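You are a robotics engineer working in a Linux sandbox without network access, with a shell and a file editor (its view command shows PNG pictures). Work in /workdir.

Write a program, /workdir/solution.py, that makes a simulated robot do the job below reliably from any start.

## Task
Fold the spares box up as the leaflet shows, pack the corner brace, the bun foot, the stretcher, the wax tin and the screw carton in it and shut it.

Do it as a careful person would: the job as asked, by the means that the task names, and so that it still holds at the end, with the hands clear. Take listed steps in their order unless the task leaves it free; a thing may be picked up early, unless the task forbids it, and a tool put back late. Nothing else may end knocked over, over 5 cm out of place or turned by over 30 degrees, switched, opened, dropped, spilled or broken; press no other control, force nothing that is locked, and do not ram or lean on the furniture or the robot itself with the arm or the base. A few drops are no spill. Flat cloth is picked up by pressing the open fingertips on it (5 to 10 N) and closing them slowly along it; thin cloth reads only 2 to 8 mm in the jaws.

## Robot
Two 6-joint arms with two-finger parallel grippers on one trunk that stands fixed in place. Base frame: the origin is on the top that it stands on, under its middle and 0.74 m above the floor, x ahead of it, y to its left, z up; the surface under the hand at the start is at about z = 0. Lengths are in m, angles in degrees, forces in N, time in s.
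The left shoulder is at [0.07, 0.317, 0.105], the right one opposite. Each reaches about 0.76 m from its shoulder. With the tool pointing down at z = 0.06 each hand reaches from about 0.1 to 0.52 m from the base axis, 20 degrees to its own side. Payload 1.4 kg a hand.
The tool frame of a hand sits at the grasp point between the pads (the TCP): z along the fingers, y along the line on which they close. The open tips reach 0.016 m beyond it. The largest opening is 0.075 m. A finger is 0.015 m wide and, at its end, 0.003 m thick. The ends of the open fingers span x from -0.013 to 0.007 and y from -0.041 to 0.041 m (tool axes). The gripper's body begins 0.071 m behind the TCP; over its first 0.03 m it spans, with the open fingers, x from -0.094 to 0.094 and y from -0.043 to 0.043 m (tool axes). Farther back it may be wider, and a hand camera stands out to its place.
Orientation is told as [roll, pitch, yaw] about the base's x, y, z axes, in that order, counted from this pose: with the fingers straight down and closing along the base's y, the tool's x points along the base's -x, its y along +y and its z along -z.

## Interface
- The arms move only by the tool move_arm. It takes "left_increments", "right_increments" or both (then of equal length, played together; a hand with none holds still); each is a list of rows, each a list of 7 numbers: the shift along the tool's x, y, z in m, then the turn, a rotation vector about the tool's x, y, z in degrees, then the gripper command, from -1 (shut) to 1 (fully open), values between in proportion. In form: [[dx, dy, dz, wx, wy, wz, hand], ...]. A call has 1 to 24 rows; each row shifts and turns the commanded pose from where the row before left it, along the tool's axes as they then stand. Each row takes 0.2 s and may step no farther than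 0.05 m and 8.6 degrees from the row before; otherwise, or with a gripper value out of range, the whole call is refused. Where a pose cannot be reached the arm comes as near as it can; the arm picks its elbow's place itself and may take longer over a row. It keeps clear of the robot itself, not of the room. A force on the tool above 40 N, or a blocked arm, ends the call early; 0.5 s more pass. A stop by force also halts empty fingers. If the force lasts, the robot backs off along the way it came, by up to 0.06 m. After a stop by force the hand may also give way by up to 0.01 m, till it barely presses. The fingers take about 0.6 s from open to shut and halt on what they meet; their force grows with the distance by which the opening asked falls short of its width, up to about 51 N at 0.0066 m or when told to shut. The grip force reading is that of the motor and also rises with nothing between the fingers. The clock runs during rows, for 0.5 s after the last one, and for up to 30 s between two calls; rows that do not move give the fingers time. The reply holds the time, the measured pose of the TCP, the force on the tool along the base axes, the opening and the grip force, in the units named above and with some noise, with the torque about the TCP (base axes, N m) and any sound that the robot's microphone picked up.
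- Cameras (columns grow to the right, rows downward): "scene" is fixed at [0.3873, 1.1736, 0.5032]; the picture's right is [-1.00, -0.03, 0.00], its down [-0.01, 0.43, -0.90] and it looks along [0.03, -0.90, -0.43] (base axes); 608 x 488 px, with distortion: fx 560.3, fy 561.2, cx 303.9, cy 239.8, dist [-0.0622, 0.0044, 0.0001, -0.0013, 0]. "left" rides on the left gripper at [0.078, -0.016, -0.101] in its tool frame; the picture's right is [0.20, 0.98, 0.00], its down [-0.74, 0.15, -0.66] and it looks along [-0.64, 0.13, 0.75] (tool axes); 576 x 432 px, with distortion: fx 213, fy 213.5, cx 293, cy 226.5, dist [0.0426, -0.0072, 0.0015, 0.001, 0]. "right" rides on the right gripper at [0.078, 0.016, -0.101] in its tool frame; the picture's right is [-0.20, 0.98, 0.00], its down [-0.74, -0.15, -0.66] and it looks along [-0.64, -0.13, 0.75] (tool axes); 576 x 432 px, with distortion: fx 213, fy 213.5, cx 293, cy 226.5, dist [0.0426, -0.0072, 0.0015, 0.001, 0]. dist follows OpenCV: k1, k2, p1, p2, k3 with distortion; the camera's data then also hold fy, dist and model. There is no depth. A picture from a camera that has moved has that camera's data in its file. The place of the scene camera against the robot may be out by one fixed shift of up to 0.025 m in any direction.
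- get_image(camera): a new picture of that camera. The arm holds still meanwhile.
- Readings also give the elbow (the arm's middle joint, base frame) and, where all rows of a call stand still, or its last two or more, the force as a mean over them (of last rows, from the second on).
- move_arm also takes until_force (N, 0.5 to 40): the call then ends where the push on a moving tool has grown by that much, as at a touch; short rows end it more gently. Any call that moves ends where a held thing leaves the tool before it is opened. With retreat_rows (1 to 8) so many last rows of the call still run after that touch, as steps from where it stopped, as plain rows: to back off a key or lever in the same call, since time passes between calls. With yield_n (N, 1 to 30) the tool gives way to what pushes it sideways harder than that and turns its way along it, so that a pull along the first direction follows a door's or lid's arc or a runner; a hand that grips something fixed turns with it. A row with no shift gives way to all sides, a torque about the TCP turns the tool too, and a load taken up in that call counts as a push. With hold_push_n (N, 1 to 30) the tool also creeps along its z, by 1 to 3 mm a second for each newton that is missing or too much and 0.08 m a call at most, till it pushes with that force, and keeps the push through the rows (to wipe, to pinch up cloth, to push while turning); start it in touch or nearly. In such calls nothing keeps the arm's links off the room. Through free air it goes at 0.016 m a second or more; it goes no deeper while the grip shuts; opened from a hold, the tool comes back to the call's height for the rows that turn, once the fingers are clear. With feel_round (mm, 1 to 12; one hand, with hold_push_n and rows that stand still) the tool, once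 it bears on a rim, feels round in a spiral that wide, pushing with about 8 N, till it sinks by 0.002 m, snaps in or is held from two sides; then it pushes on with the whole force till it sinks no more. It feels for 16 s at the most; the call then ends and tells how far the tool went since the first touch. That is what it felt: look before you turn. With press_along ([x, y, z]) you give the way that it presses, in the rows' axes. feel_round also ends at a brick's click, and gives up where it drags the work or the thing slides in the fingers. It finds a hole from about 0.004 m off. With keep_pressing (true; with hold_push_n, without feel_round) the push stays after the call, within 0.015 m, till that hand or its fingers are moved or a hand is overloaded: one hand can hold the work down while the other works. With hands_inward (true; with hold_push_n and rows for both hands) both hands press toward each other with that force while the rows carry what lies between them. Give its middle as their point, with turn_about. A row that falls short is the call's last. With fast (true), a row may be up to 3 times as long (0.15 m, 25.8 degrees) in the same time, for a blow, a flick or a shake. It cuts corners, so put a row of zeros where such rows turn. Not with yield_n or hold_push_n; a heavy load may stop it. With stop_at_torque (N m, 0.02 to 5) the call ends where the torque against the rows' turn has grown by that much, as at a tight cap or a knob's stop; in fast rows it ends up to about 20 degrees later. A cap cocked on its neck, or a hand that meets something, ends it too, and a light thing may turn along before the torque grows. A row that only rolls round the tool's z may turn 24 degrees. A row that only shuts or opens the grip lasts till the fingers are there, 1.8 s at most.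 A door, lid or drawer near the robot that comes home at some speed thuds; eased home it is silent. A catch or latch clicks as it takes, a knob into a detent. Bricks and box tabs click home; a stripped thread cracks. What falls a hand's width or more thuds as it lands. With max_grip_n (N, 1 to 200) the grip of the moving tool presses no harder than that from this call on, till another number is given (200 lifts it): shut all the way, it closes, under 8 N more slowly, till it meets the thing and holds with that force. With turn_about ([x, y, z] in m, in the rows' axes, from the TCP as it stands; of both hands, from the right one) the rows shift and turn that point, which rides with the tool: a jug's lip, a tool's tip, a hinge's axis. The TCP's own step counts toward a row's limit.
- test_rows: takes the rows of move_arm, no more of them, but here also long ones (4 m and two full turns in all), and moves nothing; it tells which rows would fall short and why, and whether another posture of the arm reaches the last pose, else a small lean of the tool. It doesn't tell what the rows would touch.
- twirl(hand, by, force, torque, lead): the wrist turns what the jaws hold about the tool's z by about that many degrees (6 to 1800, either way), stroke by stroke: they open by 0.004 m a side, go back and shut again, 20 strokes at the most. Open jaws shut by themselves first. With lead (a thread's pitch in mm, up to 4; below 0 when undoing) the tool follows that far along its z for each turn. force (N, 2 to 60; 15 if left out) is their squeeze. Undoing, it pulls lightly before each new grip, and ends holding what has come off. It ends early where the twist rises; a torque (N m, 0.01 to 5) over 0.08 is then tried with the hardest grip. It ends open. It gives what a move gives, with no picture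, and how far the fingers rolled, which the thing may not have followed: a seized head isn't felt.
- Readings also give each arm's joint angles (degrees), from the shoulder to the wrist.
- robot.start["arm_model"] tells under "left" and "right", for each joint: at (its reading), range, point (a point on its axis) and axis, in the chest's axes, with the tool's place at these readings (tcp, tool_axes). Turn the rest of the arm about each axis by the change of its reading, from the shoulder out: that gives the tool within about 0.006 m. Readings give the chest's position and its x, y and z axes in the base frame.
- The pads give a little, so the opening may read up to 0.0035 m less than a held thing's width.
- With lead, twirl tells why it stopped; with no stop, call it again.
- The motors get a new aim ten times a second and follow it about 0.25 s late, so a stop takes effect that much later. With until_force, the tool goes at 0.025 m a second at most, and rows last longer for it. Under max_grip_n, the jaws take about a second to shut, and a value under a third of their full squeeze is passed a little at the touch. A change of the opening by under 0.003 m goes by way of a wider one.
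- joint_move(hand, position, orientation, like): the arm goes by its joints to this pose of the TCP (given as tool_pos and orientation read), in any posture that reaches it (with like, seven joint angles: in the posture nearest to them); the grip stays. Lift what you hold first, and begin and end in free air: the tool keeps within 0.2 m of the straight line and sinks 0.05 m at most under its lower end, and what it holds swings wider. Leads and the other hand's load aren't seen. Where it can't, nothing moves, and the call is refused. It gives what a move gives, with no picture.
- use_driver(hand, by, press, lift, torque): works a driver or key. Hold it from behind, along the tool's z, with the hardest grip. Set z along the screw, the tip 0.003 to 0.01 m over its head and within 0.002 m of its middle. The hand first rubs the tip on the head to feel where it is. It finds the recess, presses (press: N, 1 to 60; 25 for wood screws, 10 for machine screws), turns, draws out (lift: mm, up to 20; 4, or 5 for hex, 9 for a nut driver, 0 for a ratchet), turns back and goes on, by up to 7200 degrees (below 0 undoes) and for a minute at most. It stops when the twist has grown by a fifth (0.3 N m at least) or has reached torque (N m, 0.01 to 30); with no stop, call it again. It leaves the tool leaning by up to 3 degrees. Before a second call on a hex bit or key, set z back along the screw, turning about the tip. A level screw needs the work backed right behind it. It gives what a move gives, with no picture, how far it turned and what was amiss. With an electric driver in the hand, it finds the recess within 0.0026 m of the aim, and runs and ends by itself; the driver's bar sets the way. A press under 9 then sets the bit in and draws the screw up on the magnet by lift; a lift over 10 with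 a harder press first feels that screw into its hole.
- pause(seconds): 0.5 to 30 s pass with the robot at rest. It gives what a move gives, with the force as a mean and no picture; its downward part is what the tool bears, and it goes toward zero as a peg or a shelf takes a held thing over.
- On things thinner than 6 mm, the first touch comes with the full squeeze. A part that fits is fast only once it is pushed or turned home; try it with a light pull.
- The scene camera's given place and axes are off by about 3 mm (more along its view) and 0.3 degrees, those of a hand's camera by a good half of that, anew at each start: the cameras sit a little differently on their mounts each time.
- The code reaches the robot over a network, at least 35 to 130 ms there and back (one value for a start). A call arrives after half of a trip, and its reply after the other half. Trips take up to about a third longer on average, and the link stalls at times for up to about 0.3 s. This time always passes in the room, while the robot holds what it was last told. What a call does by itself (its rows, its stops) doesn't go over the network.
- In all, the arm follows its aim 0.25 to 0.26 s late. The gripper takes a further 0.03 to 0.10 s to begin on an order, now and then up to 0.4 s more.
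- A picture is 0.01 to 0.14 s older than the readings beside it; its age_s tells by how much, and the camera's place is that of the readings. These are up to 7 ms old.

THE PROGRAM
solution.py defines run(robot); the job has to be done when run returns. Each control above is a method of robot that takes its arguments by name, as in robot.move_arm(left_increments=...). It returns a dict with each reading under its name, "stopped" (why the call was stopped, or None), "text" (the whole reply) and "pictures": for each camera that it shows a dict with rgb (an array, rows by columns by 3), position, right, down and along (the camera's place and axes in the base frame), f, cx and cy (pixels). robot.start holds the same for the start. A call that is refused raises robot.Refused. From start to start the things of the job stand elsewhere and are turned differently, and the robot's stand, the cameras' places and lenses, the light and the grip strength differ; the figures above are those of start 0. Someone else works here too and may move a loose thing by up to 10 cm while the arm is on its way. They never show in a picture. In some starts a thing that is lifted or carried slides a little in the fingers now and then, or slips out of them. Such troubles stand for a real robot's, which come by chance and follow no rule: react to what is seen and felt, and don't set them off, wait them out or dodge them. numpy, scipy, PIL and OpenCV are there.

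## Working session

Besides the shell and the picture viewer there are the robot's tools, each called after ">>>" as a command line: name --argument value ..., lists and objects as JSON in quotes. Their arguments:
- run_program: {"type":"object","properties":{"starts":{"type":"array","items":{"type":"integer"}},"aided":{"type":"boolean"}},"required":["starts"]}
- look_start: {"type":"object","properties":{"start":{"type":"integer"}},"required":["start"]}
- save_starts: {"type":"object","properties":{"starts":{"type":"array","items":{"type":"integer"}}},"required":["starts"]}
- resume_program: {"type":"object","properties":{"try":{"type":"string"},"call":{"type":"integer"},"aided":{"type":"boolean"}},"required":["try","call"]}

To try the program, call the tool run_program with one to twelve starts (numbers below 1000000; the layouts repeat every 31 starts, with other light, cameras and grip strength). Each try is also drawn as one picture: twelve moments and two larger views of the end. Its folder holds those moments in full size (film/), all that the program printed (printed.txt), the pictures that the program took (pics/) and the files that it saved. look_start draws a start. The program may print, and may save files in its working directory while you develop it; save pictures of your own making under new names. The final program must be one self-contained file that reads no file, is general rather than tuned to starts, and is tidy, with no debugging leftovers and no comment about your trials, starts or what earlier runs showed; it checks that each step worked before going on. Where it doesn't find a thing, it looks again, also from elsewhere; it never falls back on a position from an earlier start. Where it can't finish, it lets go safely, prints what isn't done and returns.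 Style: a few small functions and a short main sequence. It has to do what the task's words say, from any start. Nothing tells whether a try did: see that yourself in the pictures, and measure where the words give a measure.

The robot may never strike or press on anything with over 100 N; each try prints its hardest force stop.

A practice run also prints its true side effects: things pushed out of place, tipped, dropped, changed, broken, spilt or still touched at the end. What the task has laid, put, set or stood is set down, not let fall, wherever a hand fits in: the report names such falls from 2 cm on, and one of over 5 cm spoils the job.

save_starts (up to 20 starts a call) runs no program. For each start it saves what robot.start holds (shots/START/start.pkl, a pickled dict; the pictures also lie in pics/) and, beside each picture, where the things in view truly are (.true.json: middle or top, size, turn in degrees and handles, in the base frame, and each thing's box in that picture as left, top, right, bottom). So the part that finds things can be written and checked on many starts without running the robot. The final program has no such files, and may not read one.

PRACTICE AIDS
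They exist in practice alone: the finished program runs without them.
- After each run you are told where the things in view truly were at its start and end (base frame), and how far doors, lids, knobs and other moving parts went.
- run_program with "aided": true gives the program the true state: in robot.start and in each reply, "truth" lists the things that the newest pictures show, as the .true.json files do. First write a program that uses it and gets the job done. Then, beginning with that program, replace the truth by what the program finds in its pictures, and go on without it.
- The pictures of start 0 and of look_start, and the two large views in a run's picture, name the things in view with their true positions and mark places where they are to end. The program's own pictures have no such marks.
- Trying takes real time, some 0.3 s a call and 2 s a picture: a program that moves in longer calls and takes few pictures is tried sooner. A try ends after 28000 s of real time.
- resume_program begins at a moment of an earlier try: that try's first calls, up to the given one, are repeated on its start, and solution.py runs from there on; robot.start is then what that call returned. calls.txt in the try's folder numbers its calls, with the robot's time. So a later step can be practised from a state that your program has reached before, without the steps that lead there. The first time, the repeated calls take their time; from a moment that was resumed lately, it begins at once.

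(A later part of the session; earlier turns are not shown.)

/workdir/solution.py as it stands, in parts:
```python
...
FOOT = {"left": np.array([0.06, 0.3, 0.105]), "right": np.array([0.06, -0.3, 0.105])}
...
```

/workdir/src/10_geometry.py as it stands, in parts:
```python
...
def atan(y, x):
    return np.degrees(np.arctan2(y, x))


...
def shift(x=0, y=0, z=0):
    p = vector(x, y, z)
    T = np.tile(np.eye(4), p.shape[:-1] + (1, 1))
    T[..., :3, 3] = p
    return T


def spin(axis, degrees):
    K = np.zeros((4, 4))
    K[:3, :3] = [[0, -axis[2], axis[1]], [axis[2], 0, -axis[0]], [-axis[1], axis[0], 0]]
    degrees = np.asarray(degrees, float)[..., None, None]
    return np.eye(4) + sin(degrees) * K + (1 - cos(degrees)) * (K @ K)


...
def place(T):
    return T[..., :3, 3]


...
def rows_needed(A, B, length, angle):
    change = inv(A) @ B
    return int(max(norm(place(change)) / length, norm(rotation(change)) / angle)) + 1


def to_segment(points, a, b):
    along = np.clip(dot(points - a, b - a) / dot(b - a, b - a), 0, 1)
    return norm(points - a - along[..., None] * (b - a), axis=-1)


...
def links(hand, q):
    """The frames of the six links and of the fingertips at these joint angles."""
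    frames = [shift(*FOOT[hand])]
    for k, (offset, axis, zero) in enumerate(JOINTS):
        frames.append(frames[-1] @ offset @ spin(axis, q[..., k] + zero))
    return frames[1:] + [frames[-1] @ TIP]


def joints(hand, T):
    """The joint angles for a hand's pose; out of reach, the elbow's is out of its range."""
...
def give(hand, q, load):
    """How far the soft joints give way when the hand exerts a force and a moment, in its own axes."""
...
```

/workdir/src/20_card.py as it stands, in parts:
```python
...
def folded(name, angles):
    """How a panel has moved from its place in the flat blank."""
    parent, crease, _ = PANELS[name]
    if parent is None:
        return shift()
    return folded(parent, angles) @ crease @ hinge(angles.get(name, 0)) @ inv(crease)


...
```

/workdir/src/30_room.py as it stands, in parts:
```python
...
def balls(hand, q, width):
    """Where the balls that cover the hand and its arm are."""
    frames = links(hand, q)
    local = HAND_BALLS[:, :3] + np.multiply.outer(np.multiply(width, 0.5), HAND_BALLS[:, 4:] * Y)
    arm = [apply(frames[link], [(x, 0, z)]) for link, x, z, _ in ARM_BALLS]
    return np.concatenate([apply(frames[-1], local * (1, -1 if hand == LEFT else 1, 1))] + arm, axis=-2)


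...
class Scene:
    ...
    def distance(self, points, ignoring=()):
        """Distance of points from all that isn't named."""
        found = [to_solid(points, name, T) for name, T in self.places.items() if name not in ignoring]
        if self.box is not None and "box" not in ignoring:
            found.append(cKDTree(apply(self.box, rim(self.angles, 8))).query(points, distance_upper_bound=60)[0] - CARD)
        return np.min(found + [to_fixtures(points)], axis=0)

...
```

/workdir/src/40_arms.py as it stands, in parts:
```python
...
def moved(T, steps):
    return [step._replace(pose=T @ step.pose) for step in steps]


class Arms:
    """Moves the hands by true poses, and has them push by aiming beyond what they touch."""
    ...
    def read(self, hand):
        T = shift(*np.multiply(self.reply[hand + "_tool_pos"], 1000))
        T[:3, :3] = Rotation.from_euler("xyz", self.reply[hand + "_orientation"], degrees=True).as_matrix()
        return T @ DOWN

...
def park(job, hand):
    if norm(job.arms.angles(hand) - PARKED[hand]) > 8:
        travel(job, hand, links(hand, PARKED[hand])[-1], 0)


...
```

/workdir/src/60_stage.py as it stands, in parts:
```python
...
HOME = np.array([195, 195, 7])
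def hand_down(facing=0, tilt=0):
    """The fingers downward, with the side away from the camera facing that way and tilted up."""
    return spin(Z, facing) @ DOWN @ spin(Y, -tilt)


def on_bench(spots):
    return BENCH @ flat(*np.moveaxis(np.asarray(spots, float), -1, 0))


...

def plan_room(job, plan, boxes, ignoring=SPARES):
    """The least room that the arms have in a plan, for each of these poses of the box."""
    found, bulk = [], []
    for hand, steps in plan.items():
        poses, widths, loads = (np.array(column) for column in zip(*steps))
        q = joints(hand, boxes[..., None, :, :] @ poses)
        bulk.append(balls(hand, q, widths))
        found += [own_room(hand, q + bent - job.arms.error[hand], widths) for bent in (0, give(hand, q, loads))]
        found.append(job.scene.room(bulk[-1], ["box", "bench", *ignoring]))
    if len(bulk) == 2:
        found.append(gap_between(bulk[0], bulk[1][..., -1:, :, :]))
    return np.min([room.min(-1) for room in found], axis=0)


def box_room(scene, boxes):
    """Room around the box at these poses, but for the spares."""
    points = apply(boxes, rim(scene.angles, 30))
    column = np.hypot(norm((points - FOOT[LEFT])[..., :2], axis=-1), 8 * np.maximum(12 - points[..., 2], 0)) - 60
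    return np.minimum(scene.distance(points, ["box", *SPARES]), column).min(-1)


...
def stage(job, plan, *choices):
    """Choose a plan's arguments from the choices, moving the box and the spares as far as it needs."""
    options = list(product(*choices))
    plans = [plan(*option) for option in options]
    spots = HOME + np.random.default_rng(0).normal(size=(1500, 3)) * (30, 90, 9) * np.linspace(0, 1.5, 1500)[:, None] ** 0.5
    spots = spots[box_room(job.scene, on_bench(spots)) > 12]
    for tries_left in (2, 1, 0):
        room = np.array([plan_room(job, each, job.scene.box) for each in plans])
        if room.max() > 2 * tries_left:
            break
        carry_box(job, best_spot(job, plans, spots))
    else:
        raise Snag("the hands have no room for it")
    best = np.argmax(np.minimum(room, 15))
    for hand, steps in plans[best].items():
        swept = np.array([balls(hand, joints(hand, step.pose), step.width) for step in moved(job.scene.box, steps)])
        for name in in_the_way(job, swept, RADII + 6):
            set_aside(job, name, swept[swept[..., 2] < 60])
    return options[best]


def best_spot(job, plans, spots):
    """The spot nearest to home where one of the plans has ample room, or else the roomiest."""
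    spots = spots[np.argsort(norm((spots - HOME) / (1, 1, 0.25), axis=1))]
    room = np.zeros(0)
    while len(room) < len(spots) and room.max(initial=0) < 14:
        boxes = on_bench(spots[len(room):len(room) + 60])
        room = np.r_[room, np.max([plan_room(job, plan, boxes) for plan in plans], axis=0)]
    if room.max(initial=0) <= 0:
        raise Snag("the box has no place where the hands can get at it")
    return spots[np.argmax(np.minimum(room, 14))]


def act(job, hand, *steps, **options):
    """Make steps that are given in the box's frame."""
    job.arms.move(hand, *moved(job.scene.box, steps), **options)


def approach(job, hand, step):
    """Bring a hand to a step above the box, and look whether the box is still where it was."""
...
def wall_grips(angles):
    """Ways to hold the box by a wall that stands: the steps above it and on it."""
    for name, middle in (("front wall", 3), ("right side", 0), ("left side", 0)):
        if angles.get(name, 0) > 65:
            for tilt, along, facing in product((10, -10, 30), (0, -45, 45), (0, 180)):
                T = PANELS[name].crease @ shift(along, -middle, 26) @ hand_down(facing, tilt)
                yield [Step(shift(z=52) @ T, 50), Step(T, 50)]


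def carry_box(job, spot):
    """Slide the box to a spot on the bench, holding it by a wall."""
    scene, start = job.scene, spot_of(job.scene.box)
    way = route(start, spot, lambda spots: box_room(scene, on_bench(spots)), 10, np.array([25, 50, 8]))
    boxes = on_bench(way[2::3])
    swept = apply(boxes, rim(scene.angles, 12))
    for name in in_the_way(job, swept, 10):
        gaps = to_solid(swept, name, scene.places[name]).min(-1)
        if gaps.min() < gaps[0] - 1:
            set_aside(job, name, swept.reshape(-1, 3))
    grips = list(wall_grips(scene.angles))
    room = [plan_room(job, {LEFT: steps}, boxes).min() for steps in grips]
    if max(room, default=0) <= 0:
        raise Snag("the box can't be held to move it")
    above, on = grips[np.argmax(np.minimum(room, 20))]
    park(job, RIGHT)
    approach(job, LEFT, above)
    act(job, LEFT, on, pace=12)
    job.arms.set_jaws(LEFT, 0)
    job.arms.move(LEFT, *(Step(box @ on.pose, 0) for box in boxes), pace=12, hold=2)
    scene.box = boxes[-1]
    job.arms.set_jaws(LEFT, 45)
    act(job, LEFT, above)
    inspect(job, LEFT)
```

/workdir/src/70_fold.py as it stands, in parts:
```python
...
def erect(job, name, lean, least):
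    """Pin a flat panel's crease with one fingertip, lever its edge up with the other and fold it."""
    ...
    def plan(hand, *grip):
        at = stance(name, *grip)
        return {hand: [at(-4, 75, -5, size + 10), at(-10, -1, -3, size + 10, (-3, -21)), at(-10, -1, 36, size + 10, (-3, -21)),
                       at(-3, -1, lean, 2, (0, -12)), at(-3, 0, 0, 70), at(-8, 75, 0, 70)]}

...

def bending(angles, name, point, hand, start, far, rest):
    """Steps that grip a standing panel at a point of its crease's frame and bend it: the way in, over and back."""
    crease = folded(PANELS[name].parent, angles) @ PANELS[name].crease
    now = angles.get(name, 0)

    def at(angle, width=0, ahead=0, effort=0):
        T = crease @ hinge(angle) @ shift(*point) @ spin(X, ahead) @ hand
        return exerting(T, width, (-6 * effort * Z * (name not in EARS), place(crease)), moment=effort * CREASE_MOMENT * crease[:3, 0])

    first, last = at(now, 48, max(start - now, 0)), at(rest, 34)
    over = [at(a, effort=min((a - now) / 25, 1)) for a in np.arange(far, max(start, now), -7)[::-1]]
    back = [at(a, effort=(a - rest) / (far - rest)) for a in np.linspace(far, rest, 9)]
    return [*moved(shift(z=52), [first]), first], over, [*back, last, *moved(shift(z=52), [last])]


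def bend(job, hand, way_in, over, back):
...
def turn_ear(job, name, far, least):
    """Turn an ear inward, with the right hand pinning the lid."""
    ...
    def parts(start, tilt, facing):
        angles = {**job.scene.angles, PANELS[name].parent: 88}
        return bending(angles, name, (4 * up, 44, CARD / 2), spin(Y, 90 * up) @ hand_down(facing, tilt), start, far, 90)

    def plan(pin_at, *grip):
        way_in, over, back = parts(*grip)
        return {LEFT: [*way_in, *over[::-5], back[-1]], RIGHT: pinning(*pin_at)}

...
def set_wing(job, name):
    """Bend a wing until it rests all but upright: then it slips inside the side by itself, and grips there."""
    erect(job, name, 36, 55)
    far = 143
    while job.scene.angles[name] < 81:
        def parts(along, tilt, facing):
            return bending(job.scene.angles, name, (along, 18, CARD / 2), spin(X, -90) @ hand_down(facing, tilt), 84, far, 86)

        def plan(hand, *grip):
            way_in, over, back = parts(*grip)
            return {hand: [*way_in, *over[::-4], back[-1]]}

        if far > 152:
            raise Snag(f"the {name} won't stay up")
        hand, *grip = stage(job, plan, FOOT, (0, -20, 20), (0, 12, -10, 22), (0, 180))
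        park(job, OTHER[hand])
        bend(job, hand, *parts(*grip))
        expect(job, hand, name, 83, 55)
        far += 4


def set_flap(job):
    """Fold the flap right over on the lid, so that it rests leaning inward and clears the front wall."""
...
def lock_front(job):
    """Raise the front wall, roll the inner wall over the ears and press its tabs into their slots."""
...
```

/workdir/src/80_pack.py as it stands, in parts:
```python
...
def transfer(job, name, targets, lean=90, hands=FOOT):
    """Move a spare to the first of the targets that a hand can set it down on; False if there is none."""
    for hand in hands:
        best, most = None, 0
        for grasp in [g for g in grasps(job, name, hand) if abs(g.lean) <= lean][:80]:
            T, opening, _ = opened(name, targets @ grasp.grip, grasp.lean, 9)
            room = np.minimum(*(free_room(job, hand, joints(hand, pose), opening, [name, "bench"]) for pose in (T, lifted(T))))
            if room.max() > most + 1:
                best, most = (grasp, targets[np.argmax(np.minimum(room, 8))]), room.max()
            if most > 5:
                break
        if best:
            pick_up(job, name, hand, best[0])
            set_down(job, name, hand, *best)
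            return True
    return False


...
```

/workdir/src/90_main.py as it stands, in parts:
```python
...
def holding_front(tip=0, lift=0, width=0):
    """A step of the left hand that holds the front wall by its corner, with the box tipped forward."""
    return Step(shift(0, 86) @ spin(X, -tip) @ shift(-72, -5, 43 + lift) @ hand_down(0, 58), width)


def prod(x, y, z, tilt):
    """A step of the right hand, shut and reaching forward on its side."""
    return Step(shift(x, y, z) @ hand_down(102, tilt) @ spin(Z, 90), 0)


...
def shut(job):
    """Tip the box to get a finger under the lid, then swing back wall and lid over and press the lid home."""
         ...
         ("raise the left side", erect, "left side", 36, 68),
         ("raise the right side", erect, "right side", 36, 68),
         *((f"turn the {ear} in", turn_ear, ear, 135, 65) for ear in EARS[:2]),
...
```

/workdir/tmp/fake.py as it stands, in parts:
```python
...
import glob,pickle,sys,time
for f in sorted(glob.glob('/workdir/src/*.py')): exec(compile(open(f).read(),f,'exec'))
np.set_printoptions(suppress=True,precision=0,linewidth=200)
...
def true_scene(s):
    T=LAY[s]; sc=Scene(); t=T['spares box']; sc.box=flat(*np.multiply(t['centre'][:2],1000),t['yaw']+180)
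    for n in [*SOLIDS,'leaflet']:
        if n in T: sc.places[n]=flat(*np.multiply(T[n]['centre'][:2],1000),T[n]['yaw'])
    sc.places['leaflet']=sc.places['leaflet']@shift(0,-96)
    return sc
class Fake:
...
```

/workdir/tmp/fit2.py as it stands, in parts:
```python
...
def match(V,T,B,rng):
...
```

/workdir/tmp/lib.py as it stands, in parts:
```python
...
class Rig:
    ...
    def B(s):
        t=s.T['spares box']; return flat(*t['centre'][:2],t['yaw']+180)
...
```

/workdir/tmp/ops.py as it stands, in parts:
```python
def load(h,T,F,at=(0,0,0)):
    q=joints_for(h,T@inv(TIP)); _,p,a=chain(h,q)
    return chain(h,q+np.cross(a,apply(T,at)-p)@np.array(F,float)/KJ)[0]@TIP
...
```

```bash
cd /workdir; cat >> tmp/fake.py <<'E'
BN=['f%d'%i for i in range(12)]+['rail']*6+['mot','mot','stick','cam']+['arm%d'%i for i in range(8)]
def why(job,hand,step,ign=('box','bench',*SPARES),other=None):
    q=joints(hand,step.pose); out={}
    for tag,qq in(('',q),('ff',q+give(hand,q,step.load))):
        c=balls(hand,qq,step.width); F=links(hand,qq); n=len(HAND_BALLS)
        l=3*np.minimum(qq-JOINT_RANGE[0],JOINT_RANGE[1]-qq); out[f'{tag}j{l.argmin()}']=l.min()
        D={'col':to_segment(c[:n],FOOT[hand],FOOT[hand]+105*Z)-62-RADII[:n],'up':to_segment(c[:n],place(F[1]),place(F[2]))-49-RADII[:n]}
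        if not tag:
            D['env']=job.scene.distance(c,ign)-RADII; D['tab']=c[:,2]-RADII+1000*(np.arange(len(c))<12)
            if other is not None: D['oth']=(norm(c[:,None]-other,axis=-1)-RADII[:,None]-RADII).min(1)-12
        for k,d in D.items(): out[tag+k+':'+BN[d.argmin()]]=d.min()
        if not step.load.any(): break
    return ' '.join(f'{k}={v:.0f}' for k,v in sorted(out.items(),key=lambda kv:kv[1])[:2] if v<20)
E
sed -i '1i survey=None' tmp/fake.py; cat > tmp/t.py <<'E'
exec(open('tmp/fake.py').read())
class Job: pass
class Got(Exception): pass
def stage(job,plan,*ch): raise Got([(o,plan(*o)) for o in product(*ch)])
job=Job(); job.arms=Arms(Fake(0)); job.scene=true_scene(int(sys.argv[1])); job.locked=False
ops={'IW':lambda:erect(job,'inner wall',5,70)}
for e,far in zip(EARS,(135,135,165,165)): ops[e]=lambda e=e,far=far:turn_ear(job,e,far,70)
ops['front']=lambda:lock_front(job)
ops['FL']=lambda:erect(job,'flap',46,80); ops['FL2']=lambda:set_flap(job)
for w in('left wing','right wing'): ops[w]=lambda w=w:erect(job,w,36,80); ops[w+'2']=lambda w=w:set_wing(job,w)
ops['shut']=lambda:shut(job)
job.scene.angles={'inner wall':48,'flap':74,'left wing':72,'right wing':72}; B=on_bench(HOME)
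for n,f in ops.items():
    try: f()
    except Got as g:
        o,p=max(g.args[0],key=lambda op:plan_room(job,op[1],B)); print(n,o,round(plan_room(job,p,B)))
        hs=list(p); oth=balls(hs[1],joints(hs[1],B@p[hs[1]][-1].pose),0) if len(hs)>1 else None
        for h in hs: print('    ',h,'|'.join(why(job,h,s,other=oth if h==hs[0] else None) for s in moved(B,p[h])))
E
python3 tmp/t.py 0
```

```text
IW ('left', -35, 22, 0) 53
     left |||||
left front ear ((30, -245), 25, 0, -90) 13
     left j3=13||||||
     right |||
right front ear ((30, -245), 0, 0, 90) 35
     left ||||||
     right |||
left back ear ((30, -245), 0, -12, -90) 5
     left ||||||oth:cam=12|j3=5
     right |||
right back ear ((30, -245), 25, 0, 90) 9
     left up:f4=18|up:f4=9 oth:rail=10||||oth:rail=12|
     right |||
front ((-20, -225, 30),) 29
     left |||||||||||||||||
     right |||
FL ('left', -15, 12, 180) 30
     left |||||
FL2 ('left', 0, 0, 180) 52
     left ||||||
left wing ('right', 35, 12, 180) 41
     right |||||
left wing2 ('left', 20, 0, 0) 29
     left |||||
right wing ('right', 0, 22, 0) 24
     right |||||
right wing2 ('right', 0, 22, 0) 29
     right |||||
shut () -30
     right env:cam=-30|env:cam=-26 j2=18|env:rail=-3|||||||||||||
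     left ||tab:cam=20
```

```bash
cd /workdir; python3 - <<'E'
import re
def sub(f,a,b):
    s=open(f).read(); assert a in s,(f,a); open(f,'w').write(s.replace(a,b))
f='src/70_fold.py'
sub(f,"def bending(angles, name, point, hand, start, far, rest):","def bending(angles, name, hand, point, grip, start, far, rest):")
sub(f,"spin(X, ahead) @ hand\n","spin(X, ahead) @ grip\n")
sub(f,"return [*moved(shift(z=52), [first]), first], over, [*back, last, *moved(shift(z=52), [last])]","return [above(hand, first), first], over, [*back, last, above(hand, last)]")
sub(f,"bending(angles, name, (4 * up","bending(angles, name, LEFT, (4 * up")
sub(f,"""        def parts(along, tilt, facing):
            return bending(job.scene.angles, name, (along""","""        def parts(hand, along, tilt, facing):
            return bending(job.scene.angles, name, hand, (along""")
sub(f,"""            way_in, over, back = parts(*grip)
            return {hand""","""            way_in, over, back = parts(hand, *grip)
            return {hand""")
sub(f,"bend(job, hand, *parts(*grip))","bend(job, hand, *parts(hand, *grip))")
f='src/60_stage.py'
sub(f,"def plan_room(",'''def above(hand, step):
    """The step from which a hand comes down on a wall: higher, and leaning toward its arm's foot to stay in reach."""
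    out = place(step.pose) - place(inv(on_bench(HOME)) @ shift(*FOOT[hand]))
    pivot = shift(*place(step.pose)) @ spin(Z, atan(out[1], out[0]))
    return Step(shift(z=50) @ pivot @ spin(Y, -8) @ inv(pivot) @ step.pose, step.width)


def plan_room(''')
sub(f,"yield [Step(shift(z=52) @ T, 50), Step(T, 50)]","yield [above(LEFT, Step(T, 50)), Step(T, 50)]")
sub(f,"above, on = grips","over, on = grips"); sub(f,"approach(job, LEFT, above)","approach(job, LEFT, over)"); sub(f,"act(job, LEFT, above)","act(job, LEFT, over)")
sub(f,"""    spots = HOME + np.random.default_rng(0).normal(size=(1500, 3)) * (30, 90, 9) * np.linspace(0, 1.5, 1500)[:, None] ** 0.5
    spots = spots[box_room(job.scene, on_bench(spots)) > 12]
""","")
sub(f,"best_spot(job, plans, spots))","best_spot(job, plans))")
sub(f,'''def best_spot(job, plans, spots):''','''def box_spots(scene):
    """Spots where the box has room, the nearest to home first."""
    away = np.random.default_rng(0).normal(size=(1500, 3)) * np.linspace(0, 1.5, 1500)[:, None] ** 0.5
    spots = HOME + away[np.argsort(norm(away * (1, 2, 1), axis=1))] * (30, 80, 9)
    return spots[box_room(scene, on_bench(spots)) > 14]


def best_spot(job, plans):''')
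sub(f,"""    spots = spots[np.argsort(norm((spots - HOME) / (1, 1, 0.25), axis=1))]
    room = np.zeros(0)
""","    spots, room = box_spots(job.scene), np.zeros(0)\n")
open(f,'a').write('''def bring_home(job):
    """Bring the box to where both hands work best."""
    for spot in box_spots(job.scene)[:1]:
        if rows_needed(job.scene.box, on_bench(spot), 12, 3) > 1:
            carry_box(job, spot)


''')
f='src/90_main.py'
sub(f,'''         ("raise the right side"''','''         ("pull the box into reach", bring_home),
         ("raise the right side"''')
s=open(f).read(); a=s.index('def prod('); b=s.index('    park(job, RIGHT)\n    approach(job, LEFT, holding')
s=s[:a]+'''def swinging(roll, aside):
    """Steps of the right hand, shut and on its side: under the lid, over with it, home and away."""
    def prod(x, y, z, tilt):
        return Step(shift(x, y, z) @ hand_down(100, tilt) @ spin(Z, roll), 0)

    def behind(back, lid, out, tilt=62, x=-50):
        return prod(*place(folded("lid", {"back wall": back, "lid": lid}) @ shift(x, -135 - out, -3)), tilt)

    under = [prod(aside, -325, 75, 55), prod(aside, -300, 56, 68), prod(aside, -230, 52, 72), behind(30, 0, 90, 72, aside / 2)]
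    over = [behind(*key) for key in ((50, 0, 100, 70, -10), (70, 0, 110, 70, -25), (85, 0, 115, 65, -40), (90, 10, 120),
                                     (90, 30, 135), (90, 45, 135), (90, 55, 135), (90, 66, 135))]
    return under, over, [behind(90, lid, 125) for lid in (76, 84, 92)], moved(shift(z=45), [behind(90, 92, 100)])


def shut(job):
    """Tip the box to get a finger under the lid, then swing back wall and lid over and press the lid home."""
    def plan(*option):
        return {RIGHT: sum(swinging(*option), []), LEFT: [holding_front(0, 42, 35), holding_front(19), holding_front()]}

    under, over, home, away = swinging(*stage(job, plan, (90, -90), (0, 25, -25, 50)))
'''+s[b:]
open(f,'w').write(s)
f='src/80_pack.py'
sub(f,"if most > 5:","if most > 2:")
sub(f,"best, most = None, 0","best, most = None, -3")
E
cat > tmp/ed.py <<'E'
def sub(f,a,b):
    f=[g for g in __import__('glob').glob('/workdir/src/*.py')+__import__('glob').glob('/workdir/tmp/*.py') if g.endswith(f+'.py')][0]
    s=open(f).read(); assert a in s,(f,a); open(f,'w').write(s.replace(a,b))
def redef(f,text):
    "replace the top-level def/class that text begins with"
    import re
    f=[g for g in __import__('glob').glob('/workdir/src/*.py') if g.endswith(f+'.py')][0]; s=open(f).read()
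    for part in re.split(r'\n\n\n(?=def |class )',text.strip('\n')):
        name=re.match(r'(def|class) \w+',part)[0]; m=re.search(r'^'+name+r'\b.*?(?=\n\n\n|\n?\Z)',s,re.S|re.M)
        if m: s=s[:m.start()]+part+s[m.end():]; end=m.start()+len(part)
        else: s=s[:end]+'\n\n\n'+part+s[end:]; end+=len(part)+3
    open(f,'w').write(s)
E
export OMP_NUM_THREADS=1; python3 tmp/t.py 0 | tail -3; (timeout 550 python3 tmp/plan.py 'range(0,31,2)' > tmp/p0.txt 2>&1 & timeout 550 python3 tmp/plan.py 'range(1,31,2)' > tmp/p1.txt 2>&1; wait); cat tmp/p0.txt tmp/p1.txt | sort -n | sed -E 's/(\|[0-9]+ )+(\|[0-9]+ )/\2/g'
```

```text
shut (90, 50) -1
     right env:cam=12|j2=5 env:rail=11|env:rail=-1|||||||||||||
     left ||tab:cam=20
0 [136. 229.  16.] |2 tin:r CARRY[195. 195.   7.] |12 str:l |13 bra:l(skew0 lean12) |14 car:r(skew0 lean12) car:l |15 foo:l |16 tin:r |17 CARRY[187. 221.  10.]  [331c 669s cpu26]
1 [123. 182.  17.] |2 str:l car:r CARRY[195. 195.   7.] |12 str:l |13 bra:l(skew0 lean12) |14 car:r(skew12 lean0) |15 foo:l |16 tin:r |17  [323c 649s cpu27]
2 [ 80. 171.  18.] |2 bra:l CARRY[193. 199.   7.] |12 str:l |13 bra:l(skew0 lean12) |14   *** FAIL pack the screw carton no hand can bring the screw carton to the box [245c 476s cpu18]
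3 [155. 151.  -9.] |2 CARRY[195. 195.   7.] |12 str:l |13 bra:l |14 car:r car:l |15 foo:l |16 tin:r |17  [308c 612s cpu25]
4 [124. 229.  22.] |2 CARRY[195. 195.   7.] |12 str:l(skew0 lean44) str:l |13 bra:l(skew0 lean12) |14 car:r car:l |15 foo:l |16 tin:r |17 CARRY[187. 221.  10.]  [328c 655s cpu32]
5 [161. 206. -11.] |2 car:l CARRY[195. 195.   7.] |12 str:l |13 bra:l(skew0 lean12) |14 car:r(skew0 lean-12) |15 foo:l |16 tin:r |17 CARRY[187. 221.  10.]  [320c 649s cpu29]
6 [108. 198.  20.] |2 CARRY[195. 195.   7.] |12 str:l |13 bra:l |14 car:r(skew24 lean0) |15 foo:l |16 tin:r |17 CARRY[187. 221.  10.]  [303c 614s cpu30]
7 [190. 115.   6.] |2 bra:l foo:l CARRY[195. 195.   7.] |12 str:l |13 bra:l |14 car:r(skew0 lean-12) |15 foo:l |16 tin:r |17  [325c 657s cpu30]
8 [148. 205. -21.] |2 CARRY[195. 195.   7.] |12 str:l(skew0 lean-12) |13 bra:l(skew0 lean12) |14 car:r(skew12 lean0) |15 foo:l |16 tin:r |17 CARRY[187. 221.  10.]  [302c 610s cpu26]
9 [162. 174.  17.] |2 bra:l CARRY[195. 195.   7.] |12 str:l |13 bra:l(skew0 lean12) |14 car:r(skew0 lean-12) |15 foo:l |16 tin:r |17  [308c 626s cpu23]
10 [169. 239.   4.] |2 CARRY[195. 195.   7.] |12 str:l(skew12 lean12) |13 bra:l(skew0 lean12) |14 car:r(skew0 lean-12) |15 foo:l |16 tin:r tin:l |17 CARRY[187. 221.  10.]  [322c 653s cpu29]
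11 [ 99. 192.  26.] |2 CARRY[195. 195.   7.] |12 str:l(skew12 lean12) |13 bra:l |14 car:r(skew24 lean-12) |15 foo:l |16 tin:r tin:l |17 CARRY[187. 221.  10.]  [321c 654s cpu32]
12 [189. 140.   4.] |2 CARRY[195. 195.   7.] |12 str:l |13 bra:l |14 car:r(skew0 lean-12) |15 foo:l |16 tin:r |17  [298c 602s cpu19]
13 [171. 247. -27.] |2 CARRY[195. 195.   7.] |12 str:l |13 bra:l(skew0 lean24) bra:l |14 car:r(skew0 lean-12) |15 foo:l |16 tin:r |17 CARRY[187. 221.  10.]  [318c 634s cpu26]
14 [158. 154.  16.] |2 foo:l CARRY[195. 195.   7.] |12 str:l |13 bra:l(skew0 lean-12) bra:l |14 car:r car:l |15 foo:l |16 tin:r(skew0 lean12) |17  [335c 652s cpu30]
15 [129. 249.  23.] |2 CARRY[195. 195.   7.] |12 str:l(skew0 lean12) |13 bra:l(skew12 lean12) |14 car:r car:l |15 foo:l |16 tin:r |17 CARRY[187. 221.  10.]  [319c 643s cpu27]
16 [158. 217.   5.] |2 CARRY[191. 194.   6.] |12 str:l(skew0 lean12) |13 bra:l(skew0 lean12) |14 car:r(skew0 lean-12) |15 foo:l |16 tin:r tin:l |17 CARRY[187. 221.  10.]  [325c 645s cpu23]
17 [102. 250. -13.] |2 CARRY[195. 195.   7.] |12 str:l(skew0 lean12) |13 bra:l(skew0 lean12) |14 car:r(skew0 lean-12) |15 foo:l |16 tin:r |17 CARRY[187. 221.  10.]  [304c 625s cpu22]
18 [187. 146.   3.] |2 foo:l CARRY[195. 195.   7.] |12 str:l(skew0 lean-12) |13 bra:l |14 car:r(skew12 lean0) |15 foo:l |16 tin:r |17  [310c 624s cpu19]
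19 [159. 271.  -6.] |2 CARRY[195. 195.   7.] |12 str:l |13 bra:l(skew0 lean12) |14 car:r car:l |15 foo:l |16 tin:r |17 CARRY[187. 221.  10.]  [317c 635s cpu25]
20 [102. 212.  18.] |2 CARRY[195. 195.   7.] |12 str:l |13 bra:l(skew0 lean12) |14 car:r(skew12 lean-12) |15 foo:l(skew0 lean-12) |16 tin:r |17 CARRY[187. 221.  10.]  [301c 612s cpu19]
21 [166. 126.   2.] |2 foo:l CARRY[195. 195.   7.] |12 str:l(skew0 lean12) |13 bra:l(skew0 lean12) |14 car:r(skew24 lean0) |15 foo:l |16 tin:r |17  [310c 631s cpu20]
22 [156. 250. -10.] |2 CARRY[195. 195.   7.] |12 str:l(skew24 lean12) |13 bra:l |14 car:r(skew-24 lean-12) |15 foo:l |16 tin:r |17 CARRY[187. 221.  10.]  [307c 627s cpu24]
23 [195. 218. -29.] |2 CARRY[195. 195.   7.] |12 str:l(skew24 lean12) |13 bra:l(skew0 lean12) |14 car:r(skew0 lean-12) |15 foo:l(skew0 lean12) |16 tin:r |17 CARRY[187. 221.  10.]  [304c 623s cpu27]
24 [166. 207. -12.] |2 CARRY[195. 195.   7.] |12 str:l(skew0 lean34) str:l |13 bra:l(skew0 lean12) |14 car:r(skew0 lean-12) |15 foo:l |16 tin:r |17 CARRY[187. 221.  10.]  [319c 639s cpu24]
25 [ 97. 253.  44.] |2 car:r CARRY[195. 195.   7.] |12 str:l |13 bra:l(skew0 lean12) |14 car:r(skew0 lean-12) |15 foo:l |16 tin:r(skew0 lean44) tin:l |17 CARRY[187. 221.  10.]  [337c 675s cpu35]
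26 [156. 267. -28.] |2 CARRY[195. 195.   7.] |13 bra:l(skew0 lean12) |14 car:r(skew0 lean-12) |15 foo:l |16 tin:r |17 CARRY[187. 221.  10.]  [287c 590s cpu28]
27 [148. 213. -14.] |2 CARRY[195. 195.   7.] |12 str:l(skew0 lean12) |13 bra:l(skew0 lean12) |14 car:r(skew12 lean0) |15 foo:l |16 tin:r |17 CARRY[187. 221.  10.]  [304c 613s cpu28]
28 [164. 252.  -1.] |2 CARRY[195. 195.   7.] |12 str:l(skew-12 lean-12) |13 bra:l |14 car:r(skew0 lean-12) |15 foo:l |16 tin:r tin:l |17 CARRY[187. 221.  10.]  [315c 631s cpu24]
29 [110. 194.  22.] |2 CARRY[195. 195.   7.] |12 str:l |13 bra:l(skew0 lean12) |14 car:r car:l |15 foo:l |16 tin:r |17 CARRY[187. 221.  10.]  [315c 638s cpu25]
30 [ 93. 205. -29.] |2 bra:l CARRY[195. 195.   7.] |12 str:l(skew0 lean34) str:l |13 bra:r bra:l |14 car:r(skew24 lean0) |15 foo:l |16 tin:r |17 CARRY[187. 221.  10.]  [350c 689s cpu35]
```

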